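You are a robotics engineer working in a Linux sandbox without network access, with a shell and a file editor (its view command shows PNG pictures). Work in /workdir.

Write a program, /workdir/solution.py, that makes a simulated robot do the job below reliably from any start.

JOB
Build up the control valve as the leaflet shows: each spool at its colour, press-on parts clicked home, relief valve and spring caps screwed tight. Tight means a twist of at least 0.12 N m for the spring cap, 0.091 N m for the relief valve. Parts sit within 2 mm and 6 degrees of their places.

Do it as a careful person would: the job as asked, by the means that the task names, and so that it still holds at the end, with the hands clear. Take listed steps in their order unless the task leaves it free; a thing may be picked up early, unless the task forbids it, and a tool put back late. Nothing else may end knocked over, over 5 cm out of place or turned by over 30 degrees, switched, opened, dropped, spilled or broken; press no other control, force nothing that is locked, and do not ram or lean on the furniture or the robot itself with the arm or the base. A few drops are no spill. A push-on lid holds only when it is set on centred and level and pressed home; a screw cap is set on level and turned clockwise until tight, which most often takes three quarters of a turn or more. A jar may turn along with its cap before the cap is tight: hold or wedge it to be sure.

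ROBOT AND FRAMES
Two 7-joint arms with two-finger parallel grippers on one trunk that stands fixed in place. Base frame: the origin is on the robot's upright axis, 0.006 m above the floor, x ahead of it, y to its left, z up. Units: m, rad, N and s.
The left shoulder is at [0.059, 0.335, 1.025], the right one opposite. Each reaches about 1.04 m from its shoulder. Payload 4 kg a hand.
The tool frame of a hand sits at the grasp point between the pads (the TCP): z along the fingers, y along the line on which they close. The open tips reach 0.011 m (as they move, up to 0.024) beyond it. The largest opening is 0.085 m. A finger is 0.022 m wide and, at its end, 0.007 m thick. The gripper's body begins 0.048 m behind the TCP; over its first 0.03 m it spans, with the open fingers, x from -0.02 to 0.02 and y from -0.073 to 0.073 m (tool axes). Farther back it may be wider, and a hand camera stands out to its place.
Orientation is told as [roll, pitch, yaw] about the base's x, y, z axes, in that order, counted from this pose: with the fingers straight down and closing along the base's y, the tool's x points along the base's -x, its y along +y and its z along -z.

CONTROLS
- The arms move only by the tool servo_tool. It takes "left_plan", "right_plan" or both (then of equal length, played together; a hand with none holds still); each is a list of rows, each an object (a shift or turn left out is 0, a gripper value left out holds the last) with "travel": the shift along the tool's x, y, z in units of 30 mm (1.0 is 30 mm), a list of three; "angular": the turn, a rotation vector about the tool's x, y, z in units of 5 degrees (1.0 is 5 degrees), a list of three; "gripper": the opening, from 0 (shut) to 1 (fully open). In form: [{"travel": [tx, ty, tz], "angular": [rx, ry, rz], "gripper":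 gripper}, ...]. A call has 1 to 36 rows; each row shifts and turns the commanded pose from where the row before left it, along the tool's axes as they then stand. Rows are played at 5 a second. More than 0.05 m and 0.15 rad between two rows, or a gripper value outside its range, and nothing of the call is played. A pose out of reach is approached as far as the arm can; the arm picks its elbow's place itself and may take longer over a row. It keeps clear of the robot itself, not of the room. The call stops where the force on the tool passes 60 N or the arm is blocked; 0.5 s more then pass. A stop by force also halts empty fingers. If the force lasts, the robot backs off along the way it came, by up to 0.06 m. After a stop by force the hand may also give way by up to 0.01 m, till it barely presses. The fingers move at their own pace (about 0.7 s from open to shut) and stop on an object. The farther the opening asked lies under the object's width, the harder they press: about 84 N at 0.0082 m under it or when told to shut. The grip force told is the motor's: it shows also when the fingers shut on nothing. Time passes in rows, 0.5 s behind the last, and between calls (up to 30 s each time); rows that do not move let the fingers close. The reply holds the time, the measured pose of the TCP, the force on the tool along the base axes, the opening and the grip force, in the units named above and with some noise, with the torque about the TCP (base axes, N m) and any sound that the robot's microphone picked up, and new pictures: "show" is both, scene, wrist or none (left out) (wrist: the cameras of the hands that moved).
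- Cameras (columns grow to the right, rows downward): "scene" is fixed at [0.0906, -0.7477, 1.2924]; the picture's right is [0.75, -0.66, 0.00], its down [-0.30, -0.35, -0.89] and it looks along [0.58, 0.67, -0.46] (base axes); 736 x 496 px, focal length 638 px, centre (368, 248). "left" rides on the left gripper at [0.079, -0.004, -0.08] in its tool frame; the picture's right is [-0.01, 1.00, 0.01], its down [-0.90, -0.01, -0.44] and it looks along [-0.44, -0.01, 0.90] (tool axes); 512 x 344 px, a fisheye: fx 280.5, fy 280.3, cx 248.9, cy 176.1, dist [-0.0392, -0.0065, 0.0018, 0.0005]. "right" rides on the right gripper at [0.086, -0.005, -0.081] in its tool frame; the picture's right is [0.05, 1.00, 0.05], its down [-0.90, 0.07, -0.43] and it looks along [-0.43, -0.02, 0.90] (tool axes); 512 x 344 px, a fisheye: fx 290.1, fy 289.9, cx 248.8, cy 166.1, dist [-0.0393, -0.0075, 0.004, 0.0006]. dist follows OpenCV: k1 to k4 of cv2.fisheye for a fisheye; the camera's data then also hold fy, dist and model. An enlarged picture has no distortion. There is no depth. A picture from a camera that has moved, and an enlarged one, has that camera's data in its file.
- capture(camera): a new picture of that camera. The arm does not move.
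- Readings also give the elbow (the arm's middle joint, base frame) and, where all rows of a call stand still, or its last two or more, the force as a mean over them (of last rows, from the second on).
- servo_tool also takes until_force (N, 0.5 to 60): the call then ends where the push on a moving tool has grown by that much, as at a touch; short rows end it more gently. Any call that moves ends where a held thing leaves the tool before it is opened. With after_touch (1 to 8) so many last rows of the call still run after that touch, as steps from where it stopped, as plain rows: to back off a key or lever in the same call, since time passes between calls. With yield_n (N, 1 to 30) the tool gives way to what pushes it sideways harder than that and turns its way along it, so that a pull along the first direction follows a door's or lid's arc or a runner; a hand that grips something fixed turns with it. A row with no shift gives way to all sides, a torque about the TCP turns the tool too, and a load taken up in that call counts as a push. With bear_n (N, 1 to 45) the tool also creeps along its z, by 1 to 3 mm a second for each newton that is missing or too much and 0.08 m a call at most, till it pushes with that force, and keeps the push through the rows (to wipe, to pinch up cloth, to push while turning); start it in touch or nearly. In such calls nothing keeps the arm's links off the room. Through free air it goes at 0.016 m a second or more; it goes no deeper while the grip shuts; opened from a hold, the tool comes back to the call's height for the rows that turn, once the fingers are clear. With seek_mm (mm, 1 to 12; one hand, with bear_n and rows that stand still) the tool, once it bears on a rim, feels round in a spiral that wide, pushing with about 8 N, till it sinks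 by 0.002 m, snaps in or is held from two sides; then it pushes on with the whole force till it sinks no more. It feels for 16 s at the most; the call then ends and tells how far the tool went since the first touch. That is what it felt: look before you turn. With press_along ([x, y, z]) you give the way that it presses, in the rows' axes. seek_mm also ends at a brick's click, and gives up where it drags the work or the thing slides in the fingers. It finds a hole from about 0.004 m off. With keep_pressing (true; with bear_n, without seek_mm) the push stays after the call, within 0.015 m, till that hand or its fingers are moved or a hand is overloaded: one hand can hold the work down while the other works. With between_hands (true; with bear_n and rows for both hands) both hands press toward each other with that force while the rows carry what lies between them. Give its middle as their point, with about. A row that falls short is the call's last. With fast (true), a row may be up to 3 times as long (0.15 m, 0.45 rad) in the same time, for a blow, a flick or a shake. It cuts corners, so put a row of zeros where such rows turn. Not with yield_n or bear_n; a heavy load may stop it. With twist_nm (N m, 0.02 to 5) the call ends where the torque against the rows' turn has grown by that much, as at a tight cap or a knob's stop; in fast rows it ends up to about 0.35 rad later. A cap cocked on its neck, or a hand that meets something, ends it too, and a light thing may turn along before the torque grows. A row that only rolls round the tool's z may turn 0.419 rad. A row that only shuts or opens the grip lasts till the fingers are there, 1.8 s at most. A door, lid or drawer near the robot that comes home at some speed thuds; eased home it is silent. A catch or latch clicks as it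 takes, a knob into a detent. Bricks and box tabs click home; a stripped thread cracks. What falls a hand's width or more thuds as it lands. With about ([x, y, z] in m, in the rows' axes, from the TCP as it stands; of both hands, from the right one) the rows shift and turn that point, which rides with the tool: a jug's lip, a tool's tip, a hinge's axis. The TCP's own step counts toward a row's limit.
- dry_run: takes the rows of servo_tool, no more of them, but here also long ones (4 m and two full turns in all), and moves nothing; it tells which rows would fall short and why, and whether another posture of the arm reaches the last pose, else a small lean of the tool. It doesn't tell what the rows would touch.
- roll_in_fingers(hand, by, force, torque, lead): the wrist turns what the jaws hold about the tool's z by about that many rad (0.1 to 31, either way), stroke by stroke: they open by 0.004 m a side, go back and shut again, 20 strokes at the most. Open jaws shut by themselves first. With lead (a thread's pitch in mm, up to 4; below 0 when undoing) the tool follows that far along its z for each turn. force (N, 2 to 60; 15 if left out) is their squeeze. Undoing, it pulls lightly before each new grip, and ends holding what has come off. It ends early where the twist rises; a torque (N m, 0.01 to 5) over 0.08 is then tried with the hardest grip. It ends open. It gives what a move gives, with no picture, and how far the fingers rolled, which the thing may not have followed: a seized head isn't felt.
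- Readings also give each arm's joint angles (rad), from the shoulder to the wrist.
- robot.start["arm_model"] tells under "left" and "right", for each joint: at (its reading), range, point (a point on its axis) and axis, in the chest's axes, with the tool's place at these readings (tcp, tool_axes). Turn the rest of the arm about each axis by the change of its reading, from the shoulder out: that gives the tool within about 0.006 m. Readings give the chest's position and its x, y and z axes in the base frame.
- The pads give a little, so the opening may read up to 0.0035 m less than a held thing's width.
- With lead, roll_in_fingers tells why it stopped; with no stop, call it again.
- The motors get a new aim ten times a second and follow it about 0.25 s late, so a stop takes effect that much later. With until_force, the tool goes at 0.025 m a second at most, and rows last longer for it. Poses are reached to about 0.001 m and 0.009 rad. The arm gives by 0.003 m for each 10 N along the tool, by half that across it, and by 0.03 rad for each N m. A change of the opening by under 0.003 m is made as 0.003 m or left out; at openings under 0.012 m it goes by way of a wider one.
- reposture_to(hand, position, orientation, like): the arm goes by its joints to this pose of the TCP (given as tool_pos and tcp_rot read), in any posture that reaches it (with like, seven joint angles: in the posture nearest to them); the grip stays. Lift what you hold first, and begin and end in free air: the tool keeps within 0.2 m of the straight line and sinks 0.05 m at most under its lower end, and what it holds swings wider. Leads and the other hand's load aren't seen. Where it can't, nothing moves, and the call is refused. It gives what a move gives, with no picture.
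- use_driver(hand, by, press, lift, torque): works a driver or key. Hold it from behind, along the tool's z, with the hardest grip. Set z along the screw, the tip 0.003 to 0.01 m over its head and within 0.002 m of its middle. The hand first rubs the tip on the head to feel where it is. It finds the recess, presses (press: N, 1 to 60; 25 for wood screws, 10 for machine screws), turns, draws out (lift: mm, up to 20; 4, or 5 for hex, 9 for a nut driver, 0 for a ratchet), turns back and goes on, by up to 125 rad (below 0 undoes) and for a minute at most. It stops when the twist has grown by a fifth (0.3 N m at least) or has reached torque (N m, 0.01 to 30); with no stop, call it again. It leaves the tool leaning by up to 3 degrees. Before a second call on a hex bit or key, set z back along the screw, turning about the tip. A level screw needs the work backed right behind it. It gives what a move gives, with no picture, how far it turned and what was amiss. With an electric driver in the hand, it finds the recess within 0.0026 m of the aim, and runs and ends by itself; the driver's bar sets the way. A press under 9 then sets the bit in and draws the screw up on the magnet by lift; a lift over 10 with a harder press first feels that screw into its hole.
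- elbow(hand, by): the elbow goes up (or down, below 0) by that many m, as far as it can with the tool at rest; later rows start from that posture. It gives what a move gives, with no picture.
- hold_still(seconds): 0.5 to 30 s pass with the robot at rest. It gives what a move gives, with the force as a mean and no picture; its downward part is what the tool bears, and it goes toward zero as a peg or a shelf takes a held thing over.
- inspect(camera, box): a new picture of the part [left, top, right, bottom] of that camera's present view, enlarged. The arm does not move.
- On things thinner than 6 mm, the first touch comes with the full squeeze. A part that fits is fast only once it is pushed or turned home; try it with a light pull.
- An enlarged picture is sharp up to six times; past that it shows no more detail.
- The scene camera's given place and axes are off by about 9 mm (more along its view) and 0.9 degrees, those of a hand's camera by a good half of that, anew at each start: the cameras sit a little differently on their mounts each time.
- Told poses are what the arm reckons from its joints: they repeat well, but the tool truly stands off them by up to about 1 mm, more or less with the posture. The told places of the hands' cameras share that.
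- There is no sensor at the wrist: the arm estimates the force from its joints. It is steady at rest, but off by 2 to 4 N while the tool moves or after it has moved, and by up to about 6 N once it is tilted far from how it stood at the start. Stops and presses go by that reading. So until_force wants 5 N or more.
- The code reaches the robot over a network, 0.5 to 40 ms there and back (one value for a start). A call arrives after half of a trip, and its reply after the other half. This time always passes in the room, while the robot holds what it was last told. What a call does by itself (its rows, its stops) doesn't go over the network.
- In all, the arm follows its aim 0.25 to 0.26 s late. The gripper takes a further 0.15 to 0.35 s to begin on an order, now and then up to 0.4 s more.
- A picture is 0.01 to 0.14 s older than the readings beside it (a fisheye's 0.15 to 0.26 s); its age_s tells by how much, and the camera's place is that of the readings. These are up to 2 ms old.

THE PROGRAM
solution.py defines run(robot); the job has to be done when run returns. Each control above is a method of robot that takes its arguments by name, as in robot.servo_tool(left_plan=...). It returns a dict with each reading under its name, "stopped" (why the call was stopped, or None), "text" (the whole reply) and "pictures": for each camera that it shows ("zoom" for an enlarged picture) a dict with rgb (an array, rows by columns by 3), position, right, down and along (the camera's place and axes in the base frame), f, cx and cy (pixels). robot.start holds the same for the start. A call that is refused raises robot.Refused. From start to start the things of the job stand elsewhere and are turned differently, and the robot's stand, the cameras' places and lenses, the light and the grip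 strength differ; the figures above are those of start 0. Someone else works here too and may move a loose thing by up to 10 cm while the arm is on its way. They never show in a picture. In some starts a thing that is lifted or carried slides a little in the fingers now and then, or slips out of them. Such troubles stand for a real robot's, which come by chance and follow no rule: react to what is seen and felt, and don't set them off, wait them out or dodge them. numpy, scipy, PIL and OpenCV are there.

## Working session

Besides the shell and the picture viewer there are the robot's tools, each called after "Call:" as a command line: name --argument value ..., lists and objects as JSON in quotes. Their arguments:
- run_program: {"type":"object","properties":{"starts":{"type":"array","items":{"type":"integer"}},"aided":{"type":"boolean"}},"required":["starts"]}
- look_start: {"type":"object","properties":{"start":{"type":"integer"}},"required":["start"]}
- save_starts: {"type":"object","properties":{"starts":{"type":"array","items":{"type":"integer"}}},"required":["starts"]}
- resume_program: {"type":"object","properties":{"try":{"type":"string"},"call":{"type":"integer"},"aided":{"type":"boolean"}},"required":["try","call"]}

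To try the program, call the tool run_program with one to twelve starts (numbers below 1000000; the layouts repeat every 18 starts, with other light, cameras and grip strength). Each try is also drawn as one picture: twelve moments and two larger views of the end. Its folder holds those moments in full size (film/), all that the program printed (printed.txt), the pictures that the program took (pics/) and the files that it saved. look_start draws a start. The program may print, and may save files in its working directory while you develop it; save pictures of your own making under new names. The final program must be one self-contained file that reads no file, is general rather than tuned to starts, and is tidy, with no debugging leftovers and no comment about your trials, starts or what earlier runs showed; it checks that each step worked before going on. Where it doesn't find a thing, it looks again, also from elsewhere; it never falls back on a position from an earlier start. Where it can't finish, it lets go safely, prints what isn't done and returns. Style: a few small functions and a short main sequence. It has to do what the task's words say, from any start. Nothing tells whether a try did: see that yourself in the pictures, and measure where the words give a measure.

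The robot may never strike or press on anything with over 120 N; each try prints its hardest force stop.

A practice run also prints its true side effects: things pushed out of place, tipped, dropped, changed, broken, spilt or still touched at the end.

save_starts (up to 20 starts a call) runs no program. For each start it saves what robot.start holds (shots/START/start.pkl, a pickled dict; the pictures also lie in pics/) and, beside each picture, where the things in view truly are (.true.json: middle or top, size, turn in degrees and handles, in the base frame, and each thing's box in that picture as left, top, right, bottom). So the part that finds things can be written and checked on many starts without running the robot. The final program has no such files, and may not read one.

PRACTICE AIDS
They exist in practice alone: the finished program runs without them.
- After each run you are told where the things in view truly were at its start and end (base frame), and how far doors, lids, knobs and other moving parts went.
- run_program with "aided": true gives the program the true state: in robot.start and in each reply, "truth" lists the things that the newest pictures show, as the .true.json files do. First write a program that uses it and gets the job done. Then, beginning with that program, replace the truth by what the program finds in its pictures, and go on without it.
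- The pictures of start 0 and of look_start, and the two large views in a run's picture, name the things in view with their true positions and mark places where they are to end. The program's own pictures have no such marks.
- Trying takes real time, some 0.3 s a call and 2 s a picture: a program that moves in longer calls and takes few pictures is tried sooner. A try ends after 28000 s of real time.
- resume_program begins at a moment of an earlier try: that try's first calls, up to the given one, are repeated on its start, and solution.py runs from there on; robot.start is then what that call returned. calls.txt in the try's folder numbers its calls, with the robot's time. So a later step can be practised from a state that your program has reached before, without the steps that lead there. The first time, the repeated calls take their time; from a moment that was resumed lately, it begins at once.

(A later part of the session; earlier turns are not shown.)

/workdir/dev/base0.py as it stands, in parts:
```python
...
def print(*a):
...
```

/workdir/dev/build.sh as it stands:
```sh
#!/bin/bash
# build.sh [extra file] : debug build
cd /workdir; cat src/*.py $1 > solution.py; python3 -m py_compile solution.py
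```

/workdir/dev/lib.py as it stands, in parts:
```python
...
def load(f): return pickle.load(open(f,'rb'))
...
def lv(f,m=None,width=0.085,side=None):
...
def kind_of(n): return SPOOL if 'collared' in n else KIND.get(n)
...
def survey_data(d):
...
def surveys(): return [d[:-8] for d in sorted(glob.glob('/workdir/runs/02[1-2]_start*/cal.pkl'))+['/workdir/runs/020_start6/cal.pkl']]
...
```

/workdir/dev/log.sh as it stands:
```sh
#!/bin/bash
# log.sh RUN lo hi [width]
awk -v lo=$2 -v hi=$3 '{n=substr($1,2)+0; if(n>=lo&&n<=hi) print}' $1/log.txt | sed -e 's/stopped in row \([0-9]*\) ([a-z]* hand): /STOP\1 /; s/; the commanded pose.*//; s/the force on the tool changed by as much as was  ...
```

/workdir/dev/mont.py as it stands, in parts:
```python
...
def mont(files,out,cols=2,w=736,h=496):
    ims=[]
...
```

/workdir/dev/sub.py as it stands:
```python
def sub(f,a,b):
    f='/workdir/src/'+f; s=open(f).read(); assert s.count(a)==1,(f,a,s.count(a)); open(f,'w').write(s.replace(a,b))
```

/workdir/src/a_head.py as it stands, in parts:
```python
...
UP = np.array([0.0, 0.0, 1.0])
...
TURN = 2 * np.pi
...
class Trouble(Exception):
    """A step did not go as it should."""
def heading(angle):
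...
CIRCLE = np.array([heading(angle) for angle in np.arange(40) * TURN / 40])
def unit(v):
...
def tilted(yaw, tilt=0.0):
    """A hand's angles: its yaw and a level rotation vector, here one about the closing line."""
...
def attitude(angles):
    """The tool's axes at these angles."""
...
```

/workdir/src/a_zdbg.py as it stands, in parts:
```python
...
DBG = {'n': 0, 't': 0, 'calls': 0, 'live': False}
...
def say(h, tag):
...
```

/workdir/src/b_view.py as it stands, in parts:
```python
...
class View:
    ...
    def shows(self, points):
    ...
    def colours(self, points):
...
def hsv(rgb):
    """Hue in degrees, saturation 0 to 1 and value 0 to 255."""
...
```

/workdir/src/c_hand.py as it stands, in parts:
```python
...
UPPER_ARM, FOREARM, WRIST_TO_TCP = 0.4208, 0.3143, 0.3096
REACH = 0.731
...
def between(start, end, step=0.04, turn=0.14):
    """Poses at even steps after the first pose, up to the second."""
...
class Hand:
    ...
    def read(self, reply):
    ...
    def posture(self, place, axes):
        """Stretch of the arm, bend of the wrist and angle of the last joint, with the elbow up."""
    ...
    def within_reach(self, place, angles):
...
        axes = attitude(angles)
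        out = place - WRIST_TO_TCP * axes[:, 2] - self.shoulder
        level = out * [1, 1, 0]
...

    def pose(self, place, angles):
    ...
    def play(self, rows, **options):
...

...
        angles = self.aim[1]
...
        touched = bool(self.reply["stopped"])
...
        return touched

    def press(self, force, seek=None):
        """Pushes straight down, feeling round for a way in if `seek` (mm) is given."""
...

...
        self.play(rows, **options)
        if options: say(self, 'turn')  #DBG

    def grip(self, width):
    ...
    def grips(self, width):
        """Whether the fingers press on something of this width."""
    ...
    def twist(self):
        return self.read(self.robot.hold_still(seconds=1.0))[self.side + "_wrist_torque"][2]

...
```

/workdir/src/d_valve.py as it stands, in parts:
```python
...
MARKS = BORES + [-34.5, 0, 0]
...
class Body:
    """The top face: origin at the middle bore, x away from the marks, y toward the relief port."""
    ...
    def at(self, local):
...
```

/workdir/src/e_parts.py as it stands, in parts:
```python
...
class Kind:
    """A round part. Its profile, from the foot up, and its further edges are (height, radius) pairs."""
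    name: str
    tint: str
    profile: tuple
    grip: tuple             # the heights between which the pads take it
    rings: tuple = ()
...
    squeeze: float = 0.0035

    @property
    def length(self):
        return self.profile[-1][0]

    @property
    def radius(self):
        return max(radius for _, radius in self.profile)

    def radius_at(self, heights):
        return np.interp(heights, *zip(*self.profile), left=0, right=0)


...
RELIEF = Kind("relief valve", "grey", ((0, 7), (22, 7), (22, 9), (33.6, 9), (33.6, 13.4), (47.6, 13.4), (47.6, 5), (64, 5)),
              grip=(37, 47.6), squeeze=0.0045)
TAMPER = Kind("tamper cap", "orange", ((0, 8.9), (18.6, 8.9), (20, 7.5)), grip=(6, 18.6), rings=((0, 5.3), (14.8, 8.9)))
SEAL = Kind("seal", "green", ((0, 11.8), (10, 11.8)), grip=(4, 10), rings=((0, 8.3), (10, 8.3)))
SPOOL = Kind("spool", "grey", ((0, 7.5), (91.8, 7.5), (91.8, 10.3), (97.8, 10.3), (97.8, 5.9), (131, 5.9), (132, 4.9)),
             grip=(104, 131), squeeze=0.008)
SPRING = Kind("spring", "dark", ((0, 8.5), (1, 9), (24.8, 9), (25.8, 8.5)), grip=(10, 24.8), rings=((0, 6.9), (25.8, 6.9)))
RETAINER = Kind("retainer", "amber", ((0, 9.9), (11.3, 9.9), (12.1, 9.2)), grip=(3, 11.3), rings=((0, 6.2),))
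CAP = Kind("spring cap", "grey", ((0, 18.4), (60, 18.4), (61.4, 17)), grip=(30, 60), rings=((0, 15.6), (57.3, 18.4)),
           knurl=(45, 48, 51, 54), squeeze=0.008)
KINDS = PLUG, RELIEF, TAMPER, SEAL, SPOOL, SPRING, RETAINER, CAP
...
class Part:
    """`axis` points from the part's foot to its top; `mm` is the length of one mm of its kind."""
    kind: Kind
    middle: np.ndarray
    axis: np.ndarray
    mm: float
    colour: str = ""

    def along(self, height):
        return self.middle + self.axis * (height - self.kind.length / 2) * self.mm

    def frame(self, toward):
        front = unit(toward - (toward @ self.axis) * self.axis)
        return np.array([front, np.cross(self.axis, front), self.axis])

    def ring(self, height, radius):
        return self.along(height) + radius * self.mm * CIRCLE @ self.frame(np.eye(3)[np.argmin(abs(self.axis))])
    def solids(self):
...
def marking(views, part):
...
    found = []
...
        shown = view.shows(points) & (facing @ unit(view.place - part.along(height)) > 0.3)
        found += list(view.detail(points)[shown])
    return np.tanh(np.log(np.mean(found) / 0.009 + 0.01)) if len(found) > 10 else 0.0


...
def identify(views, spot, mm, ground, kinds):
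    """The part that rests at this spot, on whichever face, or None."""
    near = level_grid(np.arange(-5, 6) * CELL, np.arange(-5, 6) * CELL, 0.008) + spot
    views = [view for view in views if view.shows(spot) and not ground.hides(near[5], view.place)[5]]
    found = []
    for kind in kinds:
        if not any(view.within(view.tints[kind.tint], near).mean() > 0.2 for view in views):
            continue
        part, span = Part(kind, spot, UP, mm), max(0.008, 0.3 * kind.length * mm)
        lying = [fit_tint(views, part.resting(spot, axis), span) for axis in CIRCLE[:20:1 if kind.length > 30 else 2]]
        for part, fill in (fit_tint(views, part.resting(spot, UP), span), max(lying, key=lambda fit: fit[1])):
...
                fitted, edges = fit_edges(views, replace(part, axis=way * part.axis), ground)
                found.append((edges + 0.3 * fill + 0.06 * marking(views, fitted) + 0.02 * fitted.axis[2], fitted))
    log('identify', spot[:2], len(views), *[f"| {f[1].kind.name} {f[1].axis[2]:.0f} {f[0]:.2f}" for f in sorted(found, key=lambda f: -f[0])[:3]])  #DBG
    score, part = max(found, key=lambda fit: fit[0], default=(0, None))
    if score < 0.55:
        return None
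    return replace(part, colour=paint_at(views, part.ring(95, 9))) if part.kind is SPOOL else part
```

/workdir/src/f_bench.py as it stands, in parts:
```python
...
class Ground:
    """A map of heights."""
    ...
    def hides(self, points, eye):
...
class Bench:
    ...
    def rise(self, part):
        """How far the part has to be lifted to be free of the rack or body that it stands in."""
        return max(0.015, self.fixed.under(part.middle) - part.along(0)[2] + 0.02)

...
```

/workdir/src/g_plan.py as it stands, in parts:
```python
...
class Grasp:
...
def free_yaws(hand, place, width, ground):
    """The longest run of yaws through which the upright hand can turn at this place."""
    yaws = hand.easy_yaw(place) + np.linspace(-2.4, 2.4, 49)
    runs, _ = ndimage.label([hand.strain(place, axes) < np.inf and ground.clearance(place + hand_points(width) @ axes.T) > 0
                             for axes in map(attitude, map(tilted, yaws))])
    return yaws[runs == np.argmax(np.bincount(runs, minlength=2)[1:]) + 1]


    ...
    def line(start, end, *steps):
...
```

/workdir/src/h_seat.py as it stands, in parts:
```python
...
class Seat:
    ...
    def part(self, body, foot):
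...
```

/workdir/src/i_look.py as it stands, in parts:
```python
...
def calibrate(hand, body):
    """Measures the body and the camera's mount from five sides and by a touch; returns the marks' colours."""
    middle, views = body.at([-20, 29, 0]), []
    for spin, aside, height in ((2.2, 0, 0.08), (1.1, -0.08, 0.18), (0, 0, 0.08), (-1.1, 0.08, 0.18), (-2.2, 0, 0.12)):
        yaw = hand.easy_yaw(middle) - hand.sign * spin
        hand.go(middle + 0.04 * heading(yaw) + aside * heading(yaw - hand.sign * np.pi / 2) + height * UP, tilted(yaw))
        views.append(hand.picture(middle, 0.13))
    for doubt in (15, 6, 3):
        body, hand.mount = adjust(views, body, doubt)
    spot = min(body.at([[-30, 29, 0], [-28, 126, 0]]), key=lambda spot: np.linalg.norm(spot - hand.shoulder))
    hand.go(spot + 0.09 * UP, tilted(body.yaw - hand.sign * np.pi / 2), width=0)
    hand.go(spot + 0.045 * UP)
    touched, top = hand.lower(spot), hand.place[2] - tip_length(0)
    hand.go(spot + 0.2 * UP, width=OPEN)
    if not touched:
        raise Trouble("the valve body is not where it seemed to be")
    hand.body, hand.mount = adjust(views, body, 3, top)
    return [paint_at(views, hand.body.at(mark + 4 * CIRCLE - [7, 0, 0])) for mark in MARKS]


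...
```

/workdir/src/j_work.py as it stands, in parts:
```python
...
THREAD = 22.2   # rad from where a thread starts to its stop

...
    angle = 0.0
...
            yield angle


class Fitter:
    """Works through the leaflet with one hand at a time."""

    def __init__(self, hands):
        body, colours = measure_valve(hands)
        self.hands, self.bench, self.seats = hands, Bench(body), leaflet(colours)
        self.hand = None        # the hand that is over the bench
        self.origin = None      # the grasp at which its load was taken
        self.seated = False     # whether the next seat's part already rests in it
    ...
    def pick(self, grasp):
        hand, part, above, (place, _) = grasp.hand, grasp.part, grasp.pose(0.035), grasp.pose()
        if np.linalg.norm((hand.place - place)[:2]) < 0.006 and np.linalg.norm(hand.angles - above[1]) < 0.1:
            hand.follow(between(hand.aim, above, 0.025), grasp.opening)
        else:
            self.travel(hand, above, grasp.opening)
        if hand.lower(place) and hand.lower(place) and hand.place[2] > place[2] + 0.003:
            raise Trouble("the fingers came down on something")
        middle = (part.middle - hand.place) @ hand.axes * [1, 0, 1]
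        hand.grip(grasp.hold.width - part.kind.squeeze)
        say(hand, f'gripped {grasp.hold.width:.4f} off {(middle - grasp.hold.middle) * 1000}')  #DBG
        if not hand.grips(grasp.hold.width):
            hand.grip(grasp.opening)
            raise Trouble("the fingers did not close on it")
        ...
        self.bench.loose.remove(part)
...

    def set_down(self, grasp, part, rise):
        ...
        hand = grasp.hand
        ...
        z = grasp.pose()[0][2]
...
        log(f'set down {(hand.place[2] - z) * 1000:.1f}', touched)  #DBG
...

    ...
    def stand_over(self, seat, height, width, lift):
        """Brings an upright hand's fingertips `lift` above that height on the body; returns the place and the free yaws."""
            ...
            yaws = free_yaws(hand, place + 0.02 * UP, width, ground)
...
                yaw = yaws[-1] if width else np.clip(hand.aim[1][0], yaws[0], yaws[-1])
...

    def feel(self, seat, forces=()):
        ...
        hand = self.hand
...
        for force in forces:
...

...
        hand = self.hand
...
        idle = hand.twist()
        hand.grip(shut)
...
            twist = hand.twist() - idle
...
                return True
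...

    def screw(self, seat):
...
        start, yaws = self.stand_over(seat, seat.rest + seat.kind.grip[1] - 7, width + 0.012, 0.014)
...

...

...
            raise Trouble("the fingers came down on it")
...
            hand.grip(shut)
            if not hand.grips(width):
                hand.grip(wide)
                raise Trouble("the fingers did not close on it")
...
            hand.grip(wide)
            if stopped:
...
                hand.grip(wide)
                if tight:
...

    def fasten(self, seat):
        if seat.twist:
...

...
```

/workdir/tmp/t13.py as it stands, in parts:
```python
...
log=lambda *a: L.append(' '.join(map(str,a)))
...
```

```bash
cd /workdir && grep wring runs/024_start4/log.txt | cut -c1-80; python3 - <<'EOF'
exec(open('/workdir/dev/sub.py').read())
import pickle; print(pickle.load(open('shots/0/start.pkl','rb'))['arm_model']['right']['range'])
sub('c_hand.py','''        """The pose, drawn level toward the shoulder as far as the arm's length asks."""
        out = place - WRIST_TO_TCP * attitude(angles)[:, 2] - self.shoulder
        level = out * [1, 1, 0]
        excess = np.linalg.norm(level) - np.sqrt(REACH ** 2 - out[2] ** 2) + 1e-4
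        return place - unit(level) * max(excess, 0), angles
''','''        """The pose, drawn level toward the shoulder as far as the arm's length asks, and righted as far as the wrist does."""
        axes = attitude(angles)
        out = place - WRIST_TO_TCP * axes[:, 2] - self.shoulder
        level = out * [1, 1, 0]
        drawn = place - unit(level) * max(np.linalg.norm(level) - np.sqrt(REACH ** 2 - out[2] ** 2) + 1e-4, 0)
        if 0.15 < self.posture(drawn, axes)[1] < 1.98 or np.hypot(*angles[1:]) < 0.1:
            return drawn, angles
        return self.within_reach(place, angles * [1, 0.98, 0.98])
''')
sub('c_hand.py','''    def lower(self, z, force=7.0):
        """Goes straight down to that height or until it touches; tells whether it touched."""
        place, angles = self.aim
        self.play(self.rows(between(self.aim, (np.r_[place[:2], z], angles), 0.004)), until_force=force)
        touched = bool(self.reply["stopped"])
        self.aim = np.r_[place[:2], self.place[2] if touched else z], angles
        say(self, f'lower {z:.4f}')  #DBG
''','''    def lower(self, place):
        """Goes down to that place or until it touches; tells whether it touched."""
        angles = self.aim[1]
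        self.play(self.rows(between(self.aim, (place, angles), 0.005)), until_force=7)
        touched = bool(self.reply["stopped"])
        self.aim = np.r_[place[:2], self.place[2]] if touched else place, angles
        say(self, f'lower {place[2]:.4f}')  #DBG
''')
sub('c_hand.py','''    def turn(self, place, yaw, step, **options):
        """Turns the upright hand to that yaw, by `step` in each row, while it sinks to the place."""
        level, goal = (np.r_[place[:2], self.aim[0][2]], tilted(self.aim[1][0])), (place, tilted(yaw))
        rows = self.rows([level, *between(level, goal, turn=step)])
        self.aim = goal
        self.play(rows, **options)
''','''    def turn(self, poses, **options):
        """Rolls the upright hand through poses that lie on one upright line."""
        rows = self.rows([(np.r_[poses[0][0][:2], self.aim[0][2]], tilted(self.aim[1][0])), *poses])
        self.aim = poses[-1]
        self.play(rows, **options)
''')
sub('c_hand.py','hold_still(seconds=1.5)','hold_still(seconds=1.0)')
sub('f_bench.py','max(0.035, self','max(0.015, self')
sub('i_look.py','hand.lower(spot[2])','hand.lower(spot)')
sub('e_parts.py','''rings=((0, 8.3), (10, 8.3)),
            marks=((10, 10.1),), contrast=0.025)''','''rings=((0, 8.3), (10, 8.3)))''')
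sub('e_parts.py','((0, 8.8), (24.8, 9.1), (25.8, 8.4))','((0, 8.5), (1, 9), (24.8, 9), (25.8, 8.5))')
sub('e_parts.py','squeeze=0.007','squeeze=0.0045')
sub('e_parts.py','''    marks: tuple = ()       # where a groove or knurl tells its top
    contrast: float = 1.0   # the least contrast of these
''','''    knurl: tuple = ()       # heights at which a knurl tells its top
''')
sub('e_parts.py','marks=((45, 18.4), (48, 18.4), (51, 18.4), (54, 18.4)), contrast=0.009,','knurl=(45, 48, 51, 54),')
sub('e_parts.py','''    """From -1 to 1: whether the part's groove or knurl shows where it should."""
    found = []
    for view, (height, radius) in itertools.product(views, part.kind.marks):
        points = part.ring(height, radius)
        facing = part.axis if height == part.kind.length else (points - part.along(height)) / (radius * part.mm)
''','''    """From -1 to 1: whether the part's knurl shows where it should."""
    found = []
    for view, height in itertools.product(views, part.kind.knurl):
        points = part.ring(height, part.kind.radius)
        facing = (points - part.along(height)) / (part.kind.radius * part.mm)
''')
sub('e_parts.py','np.mean(found) / part.kind.contrast','np.mean(found) / 0.009')
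sub('e_parts.py','''            for way in (1, -1) * int(fill > 0.25):''','''            for way in ((1,) if kind in (SEAL, SPRING) else (1, -1)) * int(fill > 0.25):''')
sub('j_work.py','hand.lower(place[2]) and hand.lower(place[2]) and','hand.lower(place) and hand.lower(place) and')
sub('j_work.py','''        touched = hand.lower(z - 0.006)
        for _ in range(2):
            if hand.place[2] > z + 0.0033:
                hand.press(8, seek=4)
                touched = hand.lower(z - 0.006)
''','''        touched = hand.lower(np.r_[hand.aim[0][:2], z - 0.009])
        for force in (8, 15):
            if hand.place[2] > z + 0.0035:
                hand.press(force, seek=4)
                touched = hand.lower(np.r_[hand.aim[0][:2], z - 0.009])
''')
sub('j_work.py','return touched and abs(hand.place[2] - z) < 0.004','return -0.006 < hand.place[2] - z < 0.0035')
sub('j_work.py','hand.lower(place[2] - 0.004)','hand.lower(place - 0.006 * UP)')
sub('g_plan.py','np.linspace(-2.3, 2.3, 47)','np.linspace(-2.4, 2.4, 49)')
sub('j_work.py','if len(yaws) > 14:','if len(yaws) > 16:')
s=open('src/j_work.py').read()
a=s.index('    def screw(self'); b=s.index('    def fasten(')
s=s[:a]+'''    def bears(self, seat, shut):
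        """Whether the part, gripped anew and turned by small steps, bears well over the twist asked for."""
        hand = self.hand
        place, (yaw, _, _) = hand.aim
        hand.turn([(place, tilted(yaw + back)) for back in (0.1, 0.1, 0.05, 0)])
        idle = hand.twist()
        hand.grip(shut)
        for step in np.arange(1, 11) * 0.02:
            hand.turn([(place, tilted(yaw - step))])
            twist = hand.twist() - idle
            log(f'wring {step:.2f} went {yaw - hand.angles[0]:.3f} twist {twist:.2f} idle {idle}')  #DBG
            if twist > seat.twist + 0.2:
                return True
        return False

    def screw(self, seat):
        """Turns the part clockwise till it is tight. Strokes are whole sixths of a turn, to suit a hexagon."""
        width = 2 * seat.kind.radius * self.bench.mm
        wide, shut, sink = width + 0.007, width - seat.kind.squeeze, (seat.rest - seat.home) * self.bench.mm * UP
        start, yaws = self.stand_over(seat, seat.rest + seat.kind.grip[1] - 7, width + 0.012, 0.014)
        hand, first = self.hand, yaws[-1]
        span = (first - yaws[0] - 0.2) // (TURN / 6) * TURN / 6

        def pose(angle):
            return start - sink * min((seat.turned + angle) / THREAD, 1), tilted(first - angle)

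        if hand.lower(pose(0)[0]):
            raise Trouble("the fingers came down on it")
        for _ in range(int(THREAD / span) + 6):
            hand.grip(shut)
            if not hand.grips(width):
                hand.grip(wide)
                raise Trouble("the fingers did not close on it")
            hand.turn([pose(angle) for angle in stroke(THREAD - seat.turned, span)], twist_nm=0.35)
            stopped = hand.reply["stopped"]
            seat.turned += first - hand.angles[0]
            hand.grip(wide)
            if stopped:
                tight = self.bears(seat, shut)
                hand.grip(wide)
                if tight:
                    log(f'TIGHT after {seat.turned:.1f}')  #DBG
                    return
            hand.turn(between((pose(0)[0], tilted(hand.aim[1][0])), pose(0), turn=0.4))
        raise Trouble("its thread does not take")

'''+s[b:]
s=s.replace('''class Fitter:''','''def stroke(left, span):
    """The angles of a stroke's rows; it slows down toward the thread's stop, which is due after `left`."""
    angle = 0.0
    for _ in range(35):
        if angle < span:
            angle = min(span, angle + (np.clip(0.2 * (left - angle - 0.25), 0.03, 0.4) if angle < left + 0.6 else 0.07))
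            yield angle


class Fitter:''')
open('src/j_work.py','w').write(s)
sub('h_seat.py','''    colour: str = ""
''','''    colour: str = ""
    turned: float = 0.0     # how far its part has been screwed in
''')
EOF
dev/build.sh; python3 tmp/t13.py 3
```

```text
#146 311s wring 0.03 went 0.029 twist 0.13 idle -0.02
#148 314s wring 0.06 went 0.040 twist 0.81 idle -0.02
#519 1100s wring 0.03 went 0.021 twist 0.32 idle 0.17
#595 1280s wring 0.03 went 0.015 twist 0.07 idle 0.14
#597 1283s wring 0.06 went 0.041 twist 0.23 idle 0.14
#599 1286s wring 0.09 went 0.074 twist 0.13 idle 0.14
#601 1289s wring 0.12 went 0.100 twist 0.04 idle 0.14
#603 1292s wring 0.15 went 0.137 twist 0.10 idle 0.14
#605 1295s wring 0.18 went 0.161 twist 0.25 idle 0.14
#607 1298s wring 0.21 went 0.186 twist 0.28 idle 0.14
#862 1840s wring 0.03 went 0.016 twist 0.52 idle -0.08
[[-3.05433, 3.05433], [-2.19911, 2.19911], [-3.05433, 3.05433], [0.03491, 2.53073], [-3.05433, 3.05433], [-2.04204, 2.04204], [-3.05433, 3.05433]]
_start3 19  plug:R10/10(0.2)  plug:R0/0(0.4) valve:L10/10(0.7) r cap:R5/5(0.2) seal:R5/5(0.5) seal:R5/5(1.8) seal:R0/0(1.4) spool:L20/20(0.5) spool:L15/15(0.5) spool:L10/10(0.4) pring:R0/0(0.1) pring:R0/0(0.2) pring:R5/5(0.5) ainer:R-5/-5(0.2) ainer:R5/5(0.5) ainer:R0/0(1.0) g cap:R5/5(0.2) g cap:R50/-40(2.5) g cap:R-40/50(1.5) R5/5(0.1) 
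```

```bash
cd /workdir && python3 - <<'EOF'
exec(open('/workdir/dev/sub.py').read())
sub('j_work.py','np.arange(1, 11) * 0.02','np.cumsum(np.linspace(0.02, 0.07, 7))')
EOF
dev/build.sh
```

```text
(no output)
```

Call:
run_program --starts '[0,2,3]' --aided true

```text
start 0: the program ran to its end; ended at 1291 s after 592 calls; force stops 0; side effects: none; picture: runs/025_start0/film.png
truly, at the start (base frame, m): red-collared spool middle [0.706, 0.294, 0.799], turned -15.0 degrees; centring spring middle [0.739, 0.437, 0.746], turned -70.0 degrees; yellow-collared spool middle [0.713, 0.248, 0.799], turned 125.0 degrees; centring spring middle [0.493, -0.138, 0.746], turned -48.0 degrees; blue-collared spool middle [0.699, 0.339, 0.799], turned -85.0 degrees; centring spring middle [0.465, 0.14, 0.746], turned -126.0 degrees; port plug middle [0.641, 0.121, 0.745], turned 74.0 degrees; port plug middle [0.592, -0.326, 0.745], turned -153.0 degrees; relief valve middle [0.72, 0.202, 0.803], turned 56.0 degrees; tamper cap middle [0.496, -0.232, 0.744], turned 143.0 degrees; spool seal middle [0.579, -0.419, 0.739], turned 175.0 degrees; spool seal middle [0.58, 0.002, 0.739], turned 6.0 degrees; spool seal middle [0.537, 0.305, 0.739], turned -39.0 degrees; spring retainer middle [0.551, 0.088, 0.74], turned -62.0 degrees; spring retainer middle [0.491, 0.001, 0.74], turned 93.0 degrees; spring cap middle [0.749, -0.23, 0.751], turned -41.0 degrees
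truly, at the end (base frame, m): red-collared spool middle [0.66, -0.025, 0.817], turned -9.0 degrees; centring spring middle [0.66, -0.025, 0.858], turned -85.0 degrees; yellow-collared spool middle [0.664, -0.078, 0.818], turned 126.0 degrees; centring spring middle [0.664, -0.079, 0.86], turned -48.0 degrees; blue-collared spool middle [0.667, -0.132, 0.817], turned -85.0 degrees; centring spring middle [0.667, -0.132, 0.858], turned -125.0 degrees; port plug middle [0.628, 0.0, 0.835], turned 104.0 degrees; port plug middle [0.635, -0.107, 0.835], turned 147.0 degrees; relief valve middle [0.656, 0.029, 0.83], turned -49.0 degrees; tamper cap middle [0.656, 0.029, 0.854], turned 98.0 degrees; spool seal middle [0.667, -0.132, 0.836], turned 133.0 degrees; spool seal middle [0.66, -0.025, 0.836], turned -37.0 degrees; spool seal middle [0.663, -0.078, 0.838], turned 52.0 degrees; spring retainer middle [0.66, -0.025, 0.876], turned -106.0 degrees; spring retainer middle [0.667, -0.132, 0.876], turned 93.0 degrees; spring cap middle [0.667, -0.132, 0.862], turned 176.0 degrees
red spool: it slipped out of the fingers
The valve is built up.

start 2: the program ran to its end; ended at 983 s after 461 calls; force stops 0; side effects: none; picture: runs/025_start2/film.png
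truly, at the start (base frame, m): red-collared spool middle [0.564, 0.322, 0.805], turned -1.0 degrees; centring spring middle [0.516, -0.042, 0.746], turned 1.0 degrees; yellow-collared spool middle [0.561, 0.374, 0.805], turned -146.0 degrees; centring spring middle [0.758, 0.287, 0.746], turned 173.0 degrees; blue-collared spool middle [0.558, 0.425, 0.805], turned -99.0 degrees; centring spring middle [0.537, -0.178, 0.746], turned 89.0 degrees; port plug middle [0.438, 0.188, 0.744], turned 3.0 degrees; port plug middle [0.57, -0.193, 0.744], turned -103.0 degrees; relief valve middle [0.567, 0.271, 0.809], turned -148.0 degrees; tamper cap middle [0.667, 0.304, 0.743], turned -178.0 degrees; spool seal middle [0.498, 0.038, 0.738], turned -76.0 degrees; spool seal middle [0.68, -0.079, 0.738], turned 61.0 degrees; spool seal middle [0.557, -0.1, 0.738], turned 126.0 degrees; spring retainer middle [0.755, -0.104, 0.739], turned 120.0 degrees; spring retainer middle [0.433, 0.377, 0.739], turned 153.0 degrees; spring retainer middle [0.483, 0.133, 0.739], turned -33.0 degrees
truly, at the end (base frame, m): red-collared spool middle [0.598, 0.112, 0.824], turned -1.0 degrees; centring spring middle [0.613, 0.054, 0.871], turned 47.0 degrees; yellow-collared spool middle [0.613, 0.054, 0.824], turned -146.0 degrees; centring spring middle [0.599, 0.112, 0.871], turned 83.0 degrees; blue-collared spool middle [0.627, -0.004, 0.824], turned -99.0 degrees; centring spring middle [0.627, -0.004, 0.871], turned 90.0 degrees; port plug middle [0.587, 0.017, 0.845], turned -72.0 degrees; port plug middle [0.558, 0.134, 0.845], turned -103.0 degrees; relief valve middle [0.584, 0.171, 0.839], turned 40.0 degrees; tamper cap middle [0.584, 0.171, 0.866], turned 167.0 degrees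; spool seal middle [0.613, 0.055, 0.846], turned -74.0 degrees; spool seal middle [0.599, 0.113, 0.846], turned 0.0 degrees; spool seal middle [0.627, -0.004, 0.846], turned 123.0 degrees; spring retainer middle [0.755, -0.104, 0.739], turned 120.0 degrees; spring retainer middle [0.627, -0.004, 0.891], turned 124.0 degrees; spring retainer middle [0.613, 0.054, 0.891], turned -3.0 degrees
retainer: it is no longer where it was
retainer: it is no longer where it was
retainer: it is no longer where it was
retainer: it is no longer where it was
retainer: it is no longer where it was
retainer: it is no longer where it was
Stopped: the retainer could not be fitted. Not done: retainer, spring cap, spring cap, spring cap.

start 3: the program crashed; ended at 238 s after 118 calls; force stops 0; side effects: none; picture: runs/025_start3/film.png
truly, at the start (base frame, m): red-collared spool middle [0.733, 0.252, 0.821], turned 69.0 degrees; centring spring middle [0.637, 0.116, 0.763], turned 59.0 degrees; yellow-collared spool middle [0.758, 0.153, 0.821], turned -116.0 degrees; centring spring middle [0.536, -0.006, 0.763], turned 34.0 degrees; blue-collared spool middle [0.745, 0.202, 0.821], turned 150.0 degrees; centring spring middle [0.544, -0.418, 0.763], turned -175.0 degrees; port plug middle [0.543, -0.216, 0.761], turned -70.0 degrees; port plug middle [0.553, -0.081, 0.761], turned 37.0 degrees; relief valve middle [0.771, 0.104, 0.825], turned -35.0 degrees; tamper cap middle [0.558, -0.281, 0.76], turned 114.0 degrees; spool seal middle [0.75, -0.073, 0.755], turned 128.0 degrees; spool seal middle [0.567, 0.196, 0.755], turned 60.0 degrees; spring retainer middle [0.527, -0.158, 0.756], turned 130.0 degrees; spring retainer middle [0.502, 0.26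, 0.756], turned 29.0 degrees; spring retainer middle [0.733, -0.204, 0.756], turned -62.0 degrees; spring cap middle [0.737, -0.27, 0.781], turned -135.0 degrees
truly, at the end (base frame, m): red-collared spool middle [0.733, 0.252, 0.821], turned 69.0 degrees; centring spring middle [0.637, 0.116, 0.763], turned 59.0 degrees; yellow-collared spool middle [0.758, 0.153, 0.821], turned -116.0 degrees; centring spring middle [0.536, -0.006, 0.763], turned 34.0 degrees; blue-collared spool middle [0.745, 0.202, 0.821], turned 150.0 degrees; centring spring middle [0.544, -0.418, 0.763], turned -175.0 degrees; port plug middle [0.543, -0.216, 0.761], turned -70.0 degrees; port plug middle [0.553, -0.081, 0.761], turned 37.0 degrees; relief valve middle [0.771, 0.104, 0.825], turned -35.0 degrees; tamper cap middle [0.558, -0.281, 0.76], turned 114.0 degrees; spool seal middle [0.726, -0.038, 0.755], turned -91.0 degrees; spool seal middle [0.75, -0.073, 0.755], turned 128.0 degrees; spool seal middle [0.567, 0.196, 0.755], turned 60.0 degrees; spring retainer middle [0.527, -0.158, 0.756], turned 130.0 degrees; spring retainer middle [0.502, 0.26, 0.756], turned 29.0 degrees; spring retainer middle [0.733, -0.204, 0.756], turned -62.0 degrees
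Traceback (most recent call last):
  File "solution.py", line 1405, in run
    fitter = Fitter(hands)
  File "solution.py", line 1171, in __init__
    body, colours = measure_valve(hands)
                    ~~~~~~~~~~~~~^^^^^^^
  File "solution.py", line 1141, in measure_valve
    raise Trouble("the colour marks cannot be read")
<run_path>.Trouble: the colour marks cannot be read
```

```bash
cd /workdir; python3 dev/sum.py runs/025_*
```

```text
## runs/025_start0
|plug#38 BENCH [21133334] d0.0 f0.6c |plug#73 d-0.4 f0.0c |valv#92 d-1.0 T22.2(0.59) f-0.3 |cap#140 d0.8 f-0.6c |seal#161 d-2.3 f0.0c |seal#180 d-1.9N f1.4c |seal#200 d-2.1 f-0.3c |spoo#219 ROOM d0.9 ROOM SEEK d-0.8 |spoo#249 ROOM SEEK d0.2 |spoo#264 ROOM 
  !!#272 576s red spool it slipped out of the fingers
BENCH [00001333] d-0.6 |spri#305 d1.1 |spri#320 d2.2 |spri#333 d-0.4 |reta#349 d1.6 f-0.2c |reta#369 d2.5 f0.5c |reta#387 d2.7 f-0.3c |cap#407 d0.9 T22.3(0.35) f-0.5 |cap#457 d0.4 d0.0 T13.6(0.34) f1.5 |cap#521 d1.9 SEEK d3.0 T22.2(0.94) f-0.2  END 1284s
## runs/025_start2
|plug#36 BENCH [21133333] d-0.6 f-0.1c |plug#72 d0.1 f-0.3c |valv#90 d-0.7 T21.6(1.10) f-0.3 |cap#142 d-0.3 f-0.3c |seal#159 d-2.7 f-0.5c |seal#179 d-3.3 f-0.1c |seal#199 d-3.5 f-0.5c |spoo#219 SEEK d-0.5 |spoo#236 d-0.4 |spoo#249 d-0.5 |spri#262 d-0.3 |spri#277 d-0.3 |spri#293 d0.5 |reta#306 d-1.6 f0.3c |reta#322 d-1.7 f0.2c |reta#338 
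  !!#343 714s retainer it is no longer where it was
BENCH [00000013] 
  !!#366 767s retainer it is no longer where it was
BENCH [00001013] 
  !!#389 819s retainer it is no longer where it was
BENCH [00000013] 
  !!#412 871s retainer it is no longer where it was
BENCH [00000013] 
  !!#435 924s retainer it is no longer where it was
BENCH [00000013] 
  !!#458 977s retainer it is no longer where it was
 END 977s
## runs/025_start3

  !!#39 78s in calibration the colour marks cannot be read

  !!#75 153s in calibration the colour marks cannot be read

  !!#114 232s in calibration the colour marks cannot be read
 END 232s
```

```bash
cd /workdir && dev/log.sh runs/025_start0 188 201 | grep -v "identify\|MOVE"; echo; dev/log.sh runs/025_start0 478 521 | grep -v "identify"; grep -h "colours\|adjust" runs/025_start3/log.txt | head -9; dev/log.sh runs/025_start2 338 343; grep -h "identify\|BENCH" runs/025_start0/log.txt | head -30 | grep "cap"
```

```text
#188 388s [gripped 0.0218 off [-0.1882 -0. -0.6038]] l p=[0.5358 0.3062 0.7622] a=[1.833 -0.084 -0.019] F=[-1.5 1.3 1.8] Tz=0.07 w=0.0185 gf=3.5
#189 388s gripped in hand [0.3785 -0.9335 0.0298] 0.3 w 0.0185 ('spool seal', [0.536, 0.305, 0.739], [0.734, 0.744], 0, -38.0) [0.5361 0.3047 0.7392]
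#192 394s carried in hand [0.0324 -0.1207 0.0026] 0.3 w 0.0185 ('spool seal', [0.663, -0.079, 0.856], [0.852, 0.861], 0, 52.0) [0.663 -0.0786 0.8571]
#193 395s foot off [-0.1972 -0.2105 -13.8735]
#194 397s [lower 0.8573] l p=[0.6618 -0.0791 0.8644] a=[3.407 0.021 -0.088] F=[-1.5 1.6 8.1] Tz=0.11 w=0.0215 gf=21.4
#194 397s set down -1.9 False
#200 413s [lower 0.8578] r p=[0.6639 -0.078 0.8652] a=[4.683 -0.002 0.005] F=[-0.6 -2. 1.9] Tz=0.05 w=0.0 gf=73.6 STOP5 force
#200 413s felt 1.4 clicked True
#200 413s ===== seal

#478 1016s gripped in hand [0.0025 -0.75 0.0029] 0.42 w 0.0335 ('spring cap', [0.564, -0.266, 0.751], [0.731, 0.771], 90, 0.0) [0.5634 -0.265 0.751 ]
#482 1027s carried in hand [-0.7126 -0.1689 0.4084] 0.43 w 0.0335 ('spring cap', [0.667, -0.132, 0.922], [0.894, 0.951], 0, -116.0) [0.6671 -0.1326 0.9214]
#483 1029s foot off [0.1637 -0.4248 -57.5214]
#484 1032s [lower 0.8796] r p=[0.6649 -0.139 0.8886] a=[1.31 0.509 -0.137] F=[-1.3 -2.7 1.9] Tz=0.03 w=0.0335 gf=63.2 STOP14 force
#484 1032s set down 0.0 True
#489 1046s [lower 0.9062] r p=[0.6667 -0.1325 0.9055] a=[5.856 0.003 0.001] F=[-0.9 -0.9 0.8] Tz=-0.24 w=0.0465 gf=0.2
#491 1053s [turn] r p=[0.6672 -0.1313 0.9059] a=[1.665 0.004 0.002] F=[-0.1 -0.9 2.2] Tz=-0.26 w=0.034 gf=65.8
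#495 1065s [turn] r p=[0.6672 -0.1317 0.9051] a=[1.665 0.002 0. ] F=[-0.6 -1.6 3. ] Tz=-0.12 w=0.034 gf=65.0
#499 1077s [turn] r p=[0.6671 -0.1317 0.9044] a=[1.667 0.002 -0.001] F=[-1.1 -2.2 0.8] Tz=-0.12 w=0.034 gf=64.2
#503 1086s [turn] r p=[0.6669 -0.1316 0.9027] a=[4.853 0.002 0. ] F=[-1.8 -1.3 -0.3] Tz=-0.05 w=0.034 gf=64.6 STOP4 the torque grew by the amount asked
#509 1094s wring 0.02 went 0.017 twist 0.26 idle -0.45
#511 1097s wring 0.05 went 0.050 twist 0.27 idle -0.45
#513 1099s wring 0.09 went 0.085 twist 0.24 idle -0.45
#515 1102s wring 0.13 went 0.132 twist 0.17 idle -0.45
#517 1104s wring 0.18 went 0.181 twist 0.34 idle -0.45
#518 1106s TIGHT after 13.6
#521 1111s [lower 0.9056] r p=[0.6673 -0.1313 0.9131] a=[4.672 0.003 -0.002] F=[-1.8 -0.2 2.5] Tz=-0.09 w=0.0 gf=74.0 STOP5 force
#521 1111s felt 1.5 clicked False
#521 1111s ===== spring cap
#521 1111s MOVE spring cap right cost 15.3 lean 20 hc 2.0 | [0.882 -0.396 0.751] ax [-0.3 -1. 0. ] yaw 2.84 tilt 20 c 3.6 fall 0 open 16 | [0.55 0.25 0.751] ax [-0. -1. 0.] yaw 3.14 tilt 20 c 11.7 fall 0 open 16
#19 30s adjust 30 rms 0.6 max 1.82 [ 0.6513 -0.1272  0.8537 -0.0798  1.0103] [ 0.5959 -2.4099 -2.0998 -2.5583 -4.9884 -4.8883]
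#19 30s adjust 30 rms 0.6 max 1.89 [ 0.6515 -0.1273  0.8524 -0.0802  1.0118] [ 0.4199 -3.193  -1.028  -1.5255 -5.7768 -5.4601]
#19 30s adjust 30 rms 0.54 max 1.45 [ 0.6516 -0.1274  0.8522 -0.0808  1.0129] [ 0.5643 -3.2188 -1.0819 -1.3159 -4.9945 -5.806 ]
#23 40s adjust 29 rms 0.64 max 1.78 [ 0.6515 -0.1274  0.8564 -0.0809  1.012 ] [ 0.1611 -1.735  -4.9937 -1.1697 -6.2263 -6.119 ]
#34 62s adjust 30 rms 0.44 max 1.5 [ 0.6522 -0.1274  0.8471 -0.0791  1.016 ] [ 0.9957  1.6011  0.3466 -6.4436  7.9865 -2.0414]
#34 62s adjust 30 rms 0.44 max 1.67 [ 0.6517 -0.1273  0.8469 -0.0812  1.0141] [ 1.1018  1.3058  0.9065 -5.7667  8.7759 -2.3089]
#34 62s adjust 29 rms 0.4 max 1.67 [ 0.6518 -0.1273  0.8469 -0.0813  1.0141] [ 0.9343  1.4618  0.9317 -6.4209  8.1222 -2.6549]
#38 72s adjust 29 rms 0.42 max 1.67 [ 0.6518 -0.1273  0.8559 -0.0804  1.0133] [ 1.9014  5.4799 -6.9007 -5.6896  8.2386 -1.7892]
#39 78s colours ['', 'yellow', 'blue']
#338 700s [lower 0.9146] l p=[0.6132 0.0545 0.9208] a=[1.044 0.002 0.003] F=[-2.4 -0.5 2.4] Tz=0.03 w=0.0 gf=63.8 STOP5 force
#338 700s felt 0.2 clicked True
#338 700s ===== retainer
#338 700s MOVE retainer right cost 0.9 lean 10 hc 0.0 | [0.754 -0.105 0.738] ax [0. 0. 1.] yaw 3.67 tilt 10 c 0.4 fall 0 open 16 | [0.598 0.113 0.891] ax [0. 0. 1.] yaw 3.93 tilt 10 c 0.5 fall 0 open 16
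#341 713s [follow miss 3.7] r p=[0.7526 -0.1087 0.8299] a=[3.66 0.088 -0.154] F=[-1.4 0.5 -1.2] Tz=-0.13 w=0.0375 gf=0.0
#343 714s identify [0.7536 -0.1046] 1
#343 714s TROUBLE retainer it is no longer where it was
#57 113s identify [ 0.494 -0.232] 4 | tamper cap 1 0.79 | tamper cap -1 0.69 | tamper cap 0 0.62
#57 113s identify [ 0.728 -0.388] 3 | spring cap 0 0.77 | spring cap 0 0.73 | spring cap -1 0.40
#57 113s identify [ 0.748 -0.23 ] 4 | spring cap 0 0.76 | spring cap 0 0.72 | spring cap -1 0.44
#57 113s identify [ 0.884 -0.398] 2 | spring cap 0 0.68 | spring cap 0 0.63 | spring cap -1 0.42
#57 113s identify [ 1.046 -0.468] 1 | spring cap 0 0.59 | spring cap 0 0.55 | port plug 1 0.42
#57 113s BENCH [2, 1, 1, 3, 3, 3, 3, 4] [('spring cap', array([-0.7,  0.7,  0. ])), ('spring cap', array([ 0.7, -0.7,  0. ])), ('spring cap', array([-0.3, -1. ,  0. ])), ('spring cap', array([0.5, 0.9, 0. ]))]
#145 307s identify [ 0.4948 -0.2315] 1 | tamper cap 1 0.79 | tamper cap -1 0.62 | tamper cap 0 0.55
```

```bash
cd /workdir && cat > dev/pics.py <<'EOF'
import sys,glob; sys.path.insert(0,'/workdir/dev')
from mont import mont
fs=[]
for a in sys.argv[1:]:
    if '_start' in a: d='/workdir/runs/'+a.split('/')[-1]+'/'
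    elif a=='end': fs+=glob.glob(d+'s*_end.png')
    else:
        c=sorted(glob.glob(d+'[cs][0-9]*.png'),key=lambda f:abs(int(f.split('/')[-1][1:5])-int(a))); fs.append(c[0])
n=len(fs); cols=n if n<=3 else 3 if n<=6 else 4
mont(fs,'/workdir/tmp/m.png',cols,min(450,1300//cols),min(450,1300//cols))
EOF
python3 dev/pics.py 025_start2 343 025_start3 12 025_start0 211 487 end
```

```text
(no output)
```

View /workdir/tmp/m.png

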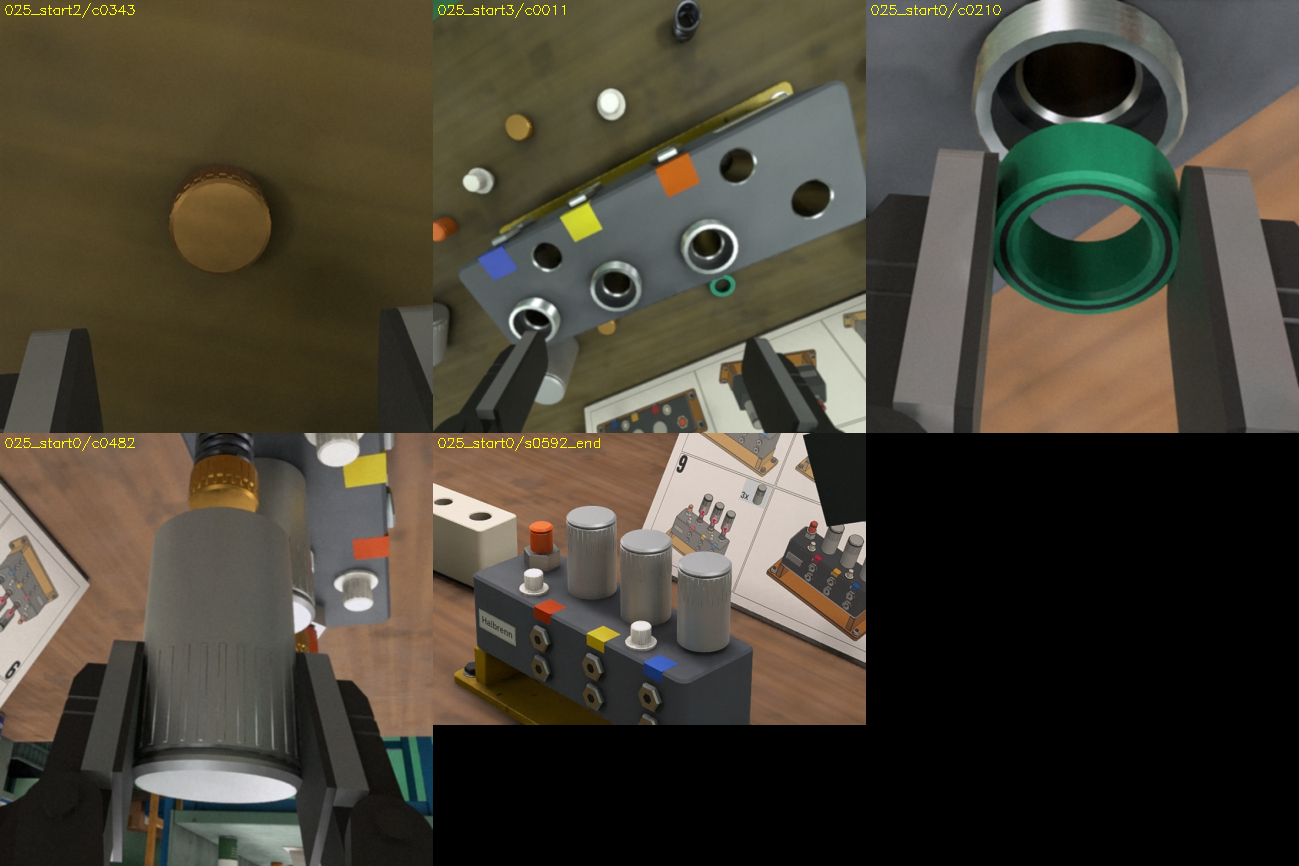

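```bash
cd /workdir && cat >> dev/lib.py <<'EOF'
def run_data(d,k=0):
    """survey k of a full run"""
    D=load(f'{d}/bench{k}.pkl'); fs=[f for f in sorted(glob.glob(d+'/c0*.pkl')) if (load(f).get('note') or [0])[0]=='survey' and load(f)['note'][1]==k]
    body=Body(*D['body']); T={}
    for f in fs:
        for t in load(f)['truth'] or []:
            if kind_of(t['name']): T[tuple(t['centre'])]=t
    parts=[]
    for t in T.values():
        p=Part(kind_of(t['name']),np.array(t['centre']),UP if t['tilt']<30 else -UP if t['tilt']>150 else heading(np.radians(t['yaw'])),body.mm); p.name=t['name']
        if all(np.linalg.norm(p.middle-q.middle)>0.005 for q in parts): parts.append(p)
    return [lv(f) for f in fs],body,parts,D
def noted(tag,pat='*'):
    for f in sorted(glob.glob(f'/workdir/runs/{pat}/c0*.pkl')):
        if int(f.split('/')[-2][:3])<24: continue
        n=load(f).get('note')
        if n and n[0]==tag: yield f,n
def K(n): return [k for k in KINDS if k.name==n][0]
EOF
cat > tmp/t17.py <<'EOF'
exec(open('/workdir/dev/lib.py').read())
def rel(v,pts):
    red, green, blue = cv2.split(np.log(cv2.GaussianBlur(np.float32(v.rgb), (0, 0), 1) + 8)); hue, saturation, value = hsv(v.rgb)
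    brown = v.free & (hue > 4) & (hue < 62) & (saturation > 0.2) & (saturation < 0.7) & (abs(value - 120) < 85)
    c=np.log(np.median(v.colours(pts),0)+8); return np.array([c[0]-c[1]-np.median((red-green)[brown]),c[1]-c[2]-np.median((green-blue)[brown]),c[1]-np.median(green[brown])])
H={}; R={}
for d in surveys():
    V,b,P=survey_data(d); G=Ground(0,b.solids())
    for v in V:
        hs=[]
        for m in MARKS:
            pts=b.at(m+3*CIRCLE-[8,0,0])
            if v.shows(pts).all(): hs.append(float(hsv(np.median(v.colours(pts),0))[0]))
        if len(hs)==3:
            for n,h in zip('ryb',sorted((np.array(hs)+60)%360-60)): H.setdefault('mark '+n,[]).append(h)
        for p in P:
            if p.kind is SPOOL:
                pts=np.vstack([p.ring(97.8, 8.5), p.ring(95, 9.5)])
                if v.shows(pts).all():
                    h,s,val=hsv(v.colours(pts)); ok=(s>0.4)&(val>60)
                    if ok.sum()>8: H.setdefault(p.name[:4],[]).append(np.median((h[ok]+60)%360-60))
            if p.kind in (TAMPER,RETAINER):
                pts=p.ring(p.kind.length,4)
                if v.shows(pts).all() and not G.hides(pts,v.place).any(): R.setdefault(p.kind.name,[]).append(rel(v,pts))
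for f,n in noted('look'):
    if n[1] in ('retainer','tamper cap'):
        p=Part(K(n[1]),n[2],n[3],n[4]); R.setdefault('close '+n[1],[]).append(rel(lv(f),p.ring(p.kind.length,4)))
for k,h in H.items(): print(k,len(h),np.percentile(h,[0,3,50,97,100]).round())
for k,r in R.items():
    r=np.array(r); print(k,len(r),'redder',np.percentile(r[:,0],[0,5,50,95,100]).round(2),'mix',np.percentile(r[:,0]+r[:,2]/4,[0,5,50,95,100]).round(2),'light',np.percentile(r[:,2],[0,5,50,95,100]).round(2))
EOF
python3 tmp/t17.py; grep -h "identify.*\] 1 |" runs/02[45]_*/log.txt | awk -F'|' '{print $2 "|" $3}' | sort | awk '{printf "%s;",$0}' | cut -c1-3000
```

```text
mark r 18 [-20. -20.  13.  26.  26.]
mark y 18 [34. 36. 53. 65. 65.]
mark b 18 [195. 195. 216. 227. 227.]
yell 22 [40. 41. 47. 51. 51.]
red- 26 [ 1.  2.  7. 11. 13.]
blue 31 [210. 211. 215. 221. 221.]
tamper cap 31 redder [0.17 0.23 0.45 0.58 0.6 ] mix [0.29 0.32 0.54 0.61 0.63] light [0.05 0.09 0.28 0.47 0.6 ]
retainer 94 redder [-0.31 -0.25  0.    0.16  0.17] mix [-0.08 -0.04  0.16  0.27  0.3 ] light [-0.18  0.19  0.63  0.98  1.09]
close tamper cap 3 redder [0.45 0.46 0.52 0.53 0.53] mix [0.5  0.51 0.58 0.62 0.62] light [0.19 0.2  0.24 0.36 0.38]
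close retainer 15 redder [-0.17 -0.05  0.1   0.11  0.12] mix [0.02 0.04 0.13 0.23 0.28] light [-0.04 -0.03  0.1   0.76  0.78]
 port plug 1 0.71 | port plug -1 0.68 ; port plug 1 0.75 | port plug -1 0.67 ; port plug 1 0.75 | port plug -1 0.68 ; port plug 1 0.76 | port plug -1 0.67 ; port plug 1 0.79 | port plug -1 0.62 ; port plug 1 0.82 | port plug -1 0.70 ; retainer 0 0.32 | retainer 1 0.31 ; retainer 1 0.19 | retainer 0 0.18 ; retainer 1 0.42 | retainer 0 0.39 ; retainer 1 0.62 | retainer -1 0.36 ; retainer 1 0.67 | retainer -1 0.49 ; retainer 1 0.67 | retainer -1 0.55 ; retainer 1 0.73 | retainer -1 0.55 ; retainer 1 0.73 | retainer -1 0.59 ; retainer 1 0.79 | retainer -1 0.58 ; retainer 1 0.81 | retainer -1 0.59 ; retainer 1 0.82 | retainer -1 0.59 ; retainer 1 0.85 | retainer -1 0.58 ; seal 1 0.75 | seal 0 0.40; seal 1 0.75 | seal 0 0.42; seal 1 0.76 | seal 0 0.41; seal 1 0.77 | seal 0 0.41; seal 1 0.77 | seal 0 0.45; seal 1 0.77 | seal 0 0.49; seal 1 0.80 | seal -1 0.71 ; seal 1 0.80 | seal -1 0.71 ; seal 1 0.83 | seal -1 0.74 ; seal 1 0.83 | seal -1 0.74 ; spring 0 0.44 | spring 1 0.35; spring 0 0.44 | spring cap 0 0.41 ; spring 0 0.46 | spring 0 0.41 ; spring 1 0.68 | spring -1 0.63 ; spring 1 0.71 | spring 0 0.43; spring 1 0.72 | spring 0 0.52; spring 1 0.73 | spring 0 0.56; spring 1 0.74 | spring -1 0.71 ; spring 1 0.75 | spring 0 0.44; spring 1 0.76 | spring -1 0.72 ; spring 1 0.77 | spring 0 0.50; spring 1 0.82 | spring 0 0.52; spring cap 0 0.44 | spring cap 0 0.44; spring cap 0 0.48 | spring cap 0 0.46; spring cap 0 0.59 | spring cap 0 0.55 ; spring cap 0 0.76 | spring cap 0 0.71 ; spring cap 0 0.77 | spring cap 0 0.62 ; spring cap 0 0.77 | spring cap 0 0.66 ; spring cap 0 0.78 | spring cap 0 0.63 ; spring cap 0 0.78 | spring cap 0 0.63 ; spring cap 0 0.78 |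 spring cap 0 0.64 ; spring cap 0 0.78 | spring cap 0 0.64 ; spring cap 0 0.78 | spring cap 0 0.64 ; spring cap 0 0.79 | spring cap 0 0.63 ; spring cap 0 0.79 | spring cap 0 0.64 ; spring cap 0 0.79 | spring cap 0 0.65 ; spring cap 0 0.80 | spring cap 0 0.63 ; spring cap 0 0.80 | spring cap 0 0.64 ; spring cap 0 0.82 | spring cap 0 0.64 ; spring cap 0 0.83 | spring cap 0 0.66 ; spring cap 0 0.85 | spring cap 0 0.62 ; spring cap 1 0.50 | spring cap -1 0.43 ; spring cap 1 0.76 | spring cap -1 0.56 ; tamper cap 0 0.30 | tamper cap 0 0.28; tamper cap 1 0.78 | tamper cap -1 0.59 ; tamper cap 1 0.78 | tamper cap -1 0.62 ; tamper cap 1 0.79 | tamper cap -1 0.62 ;
```

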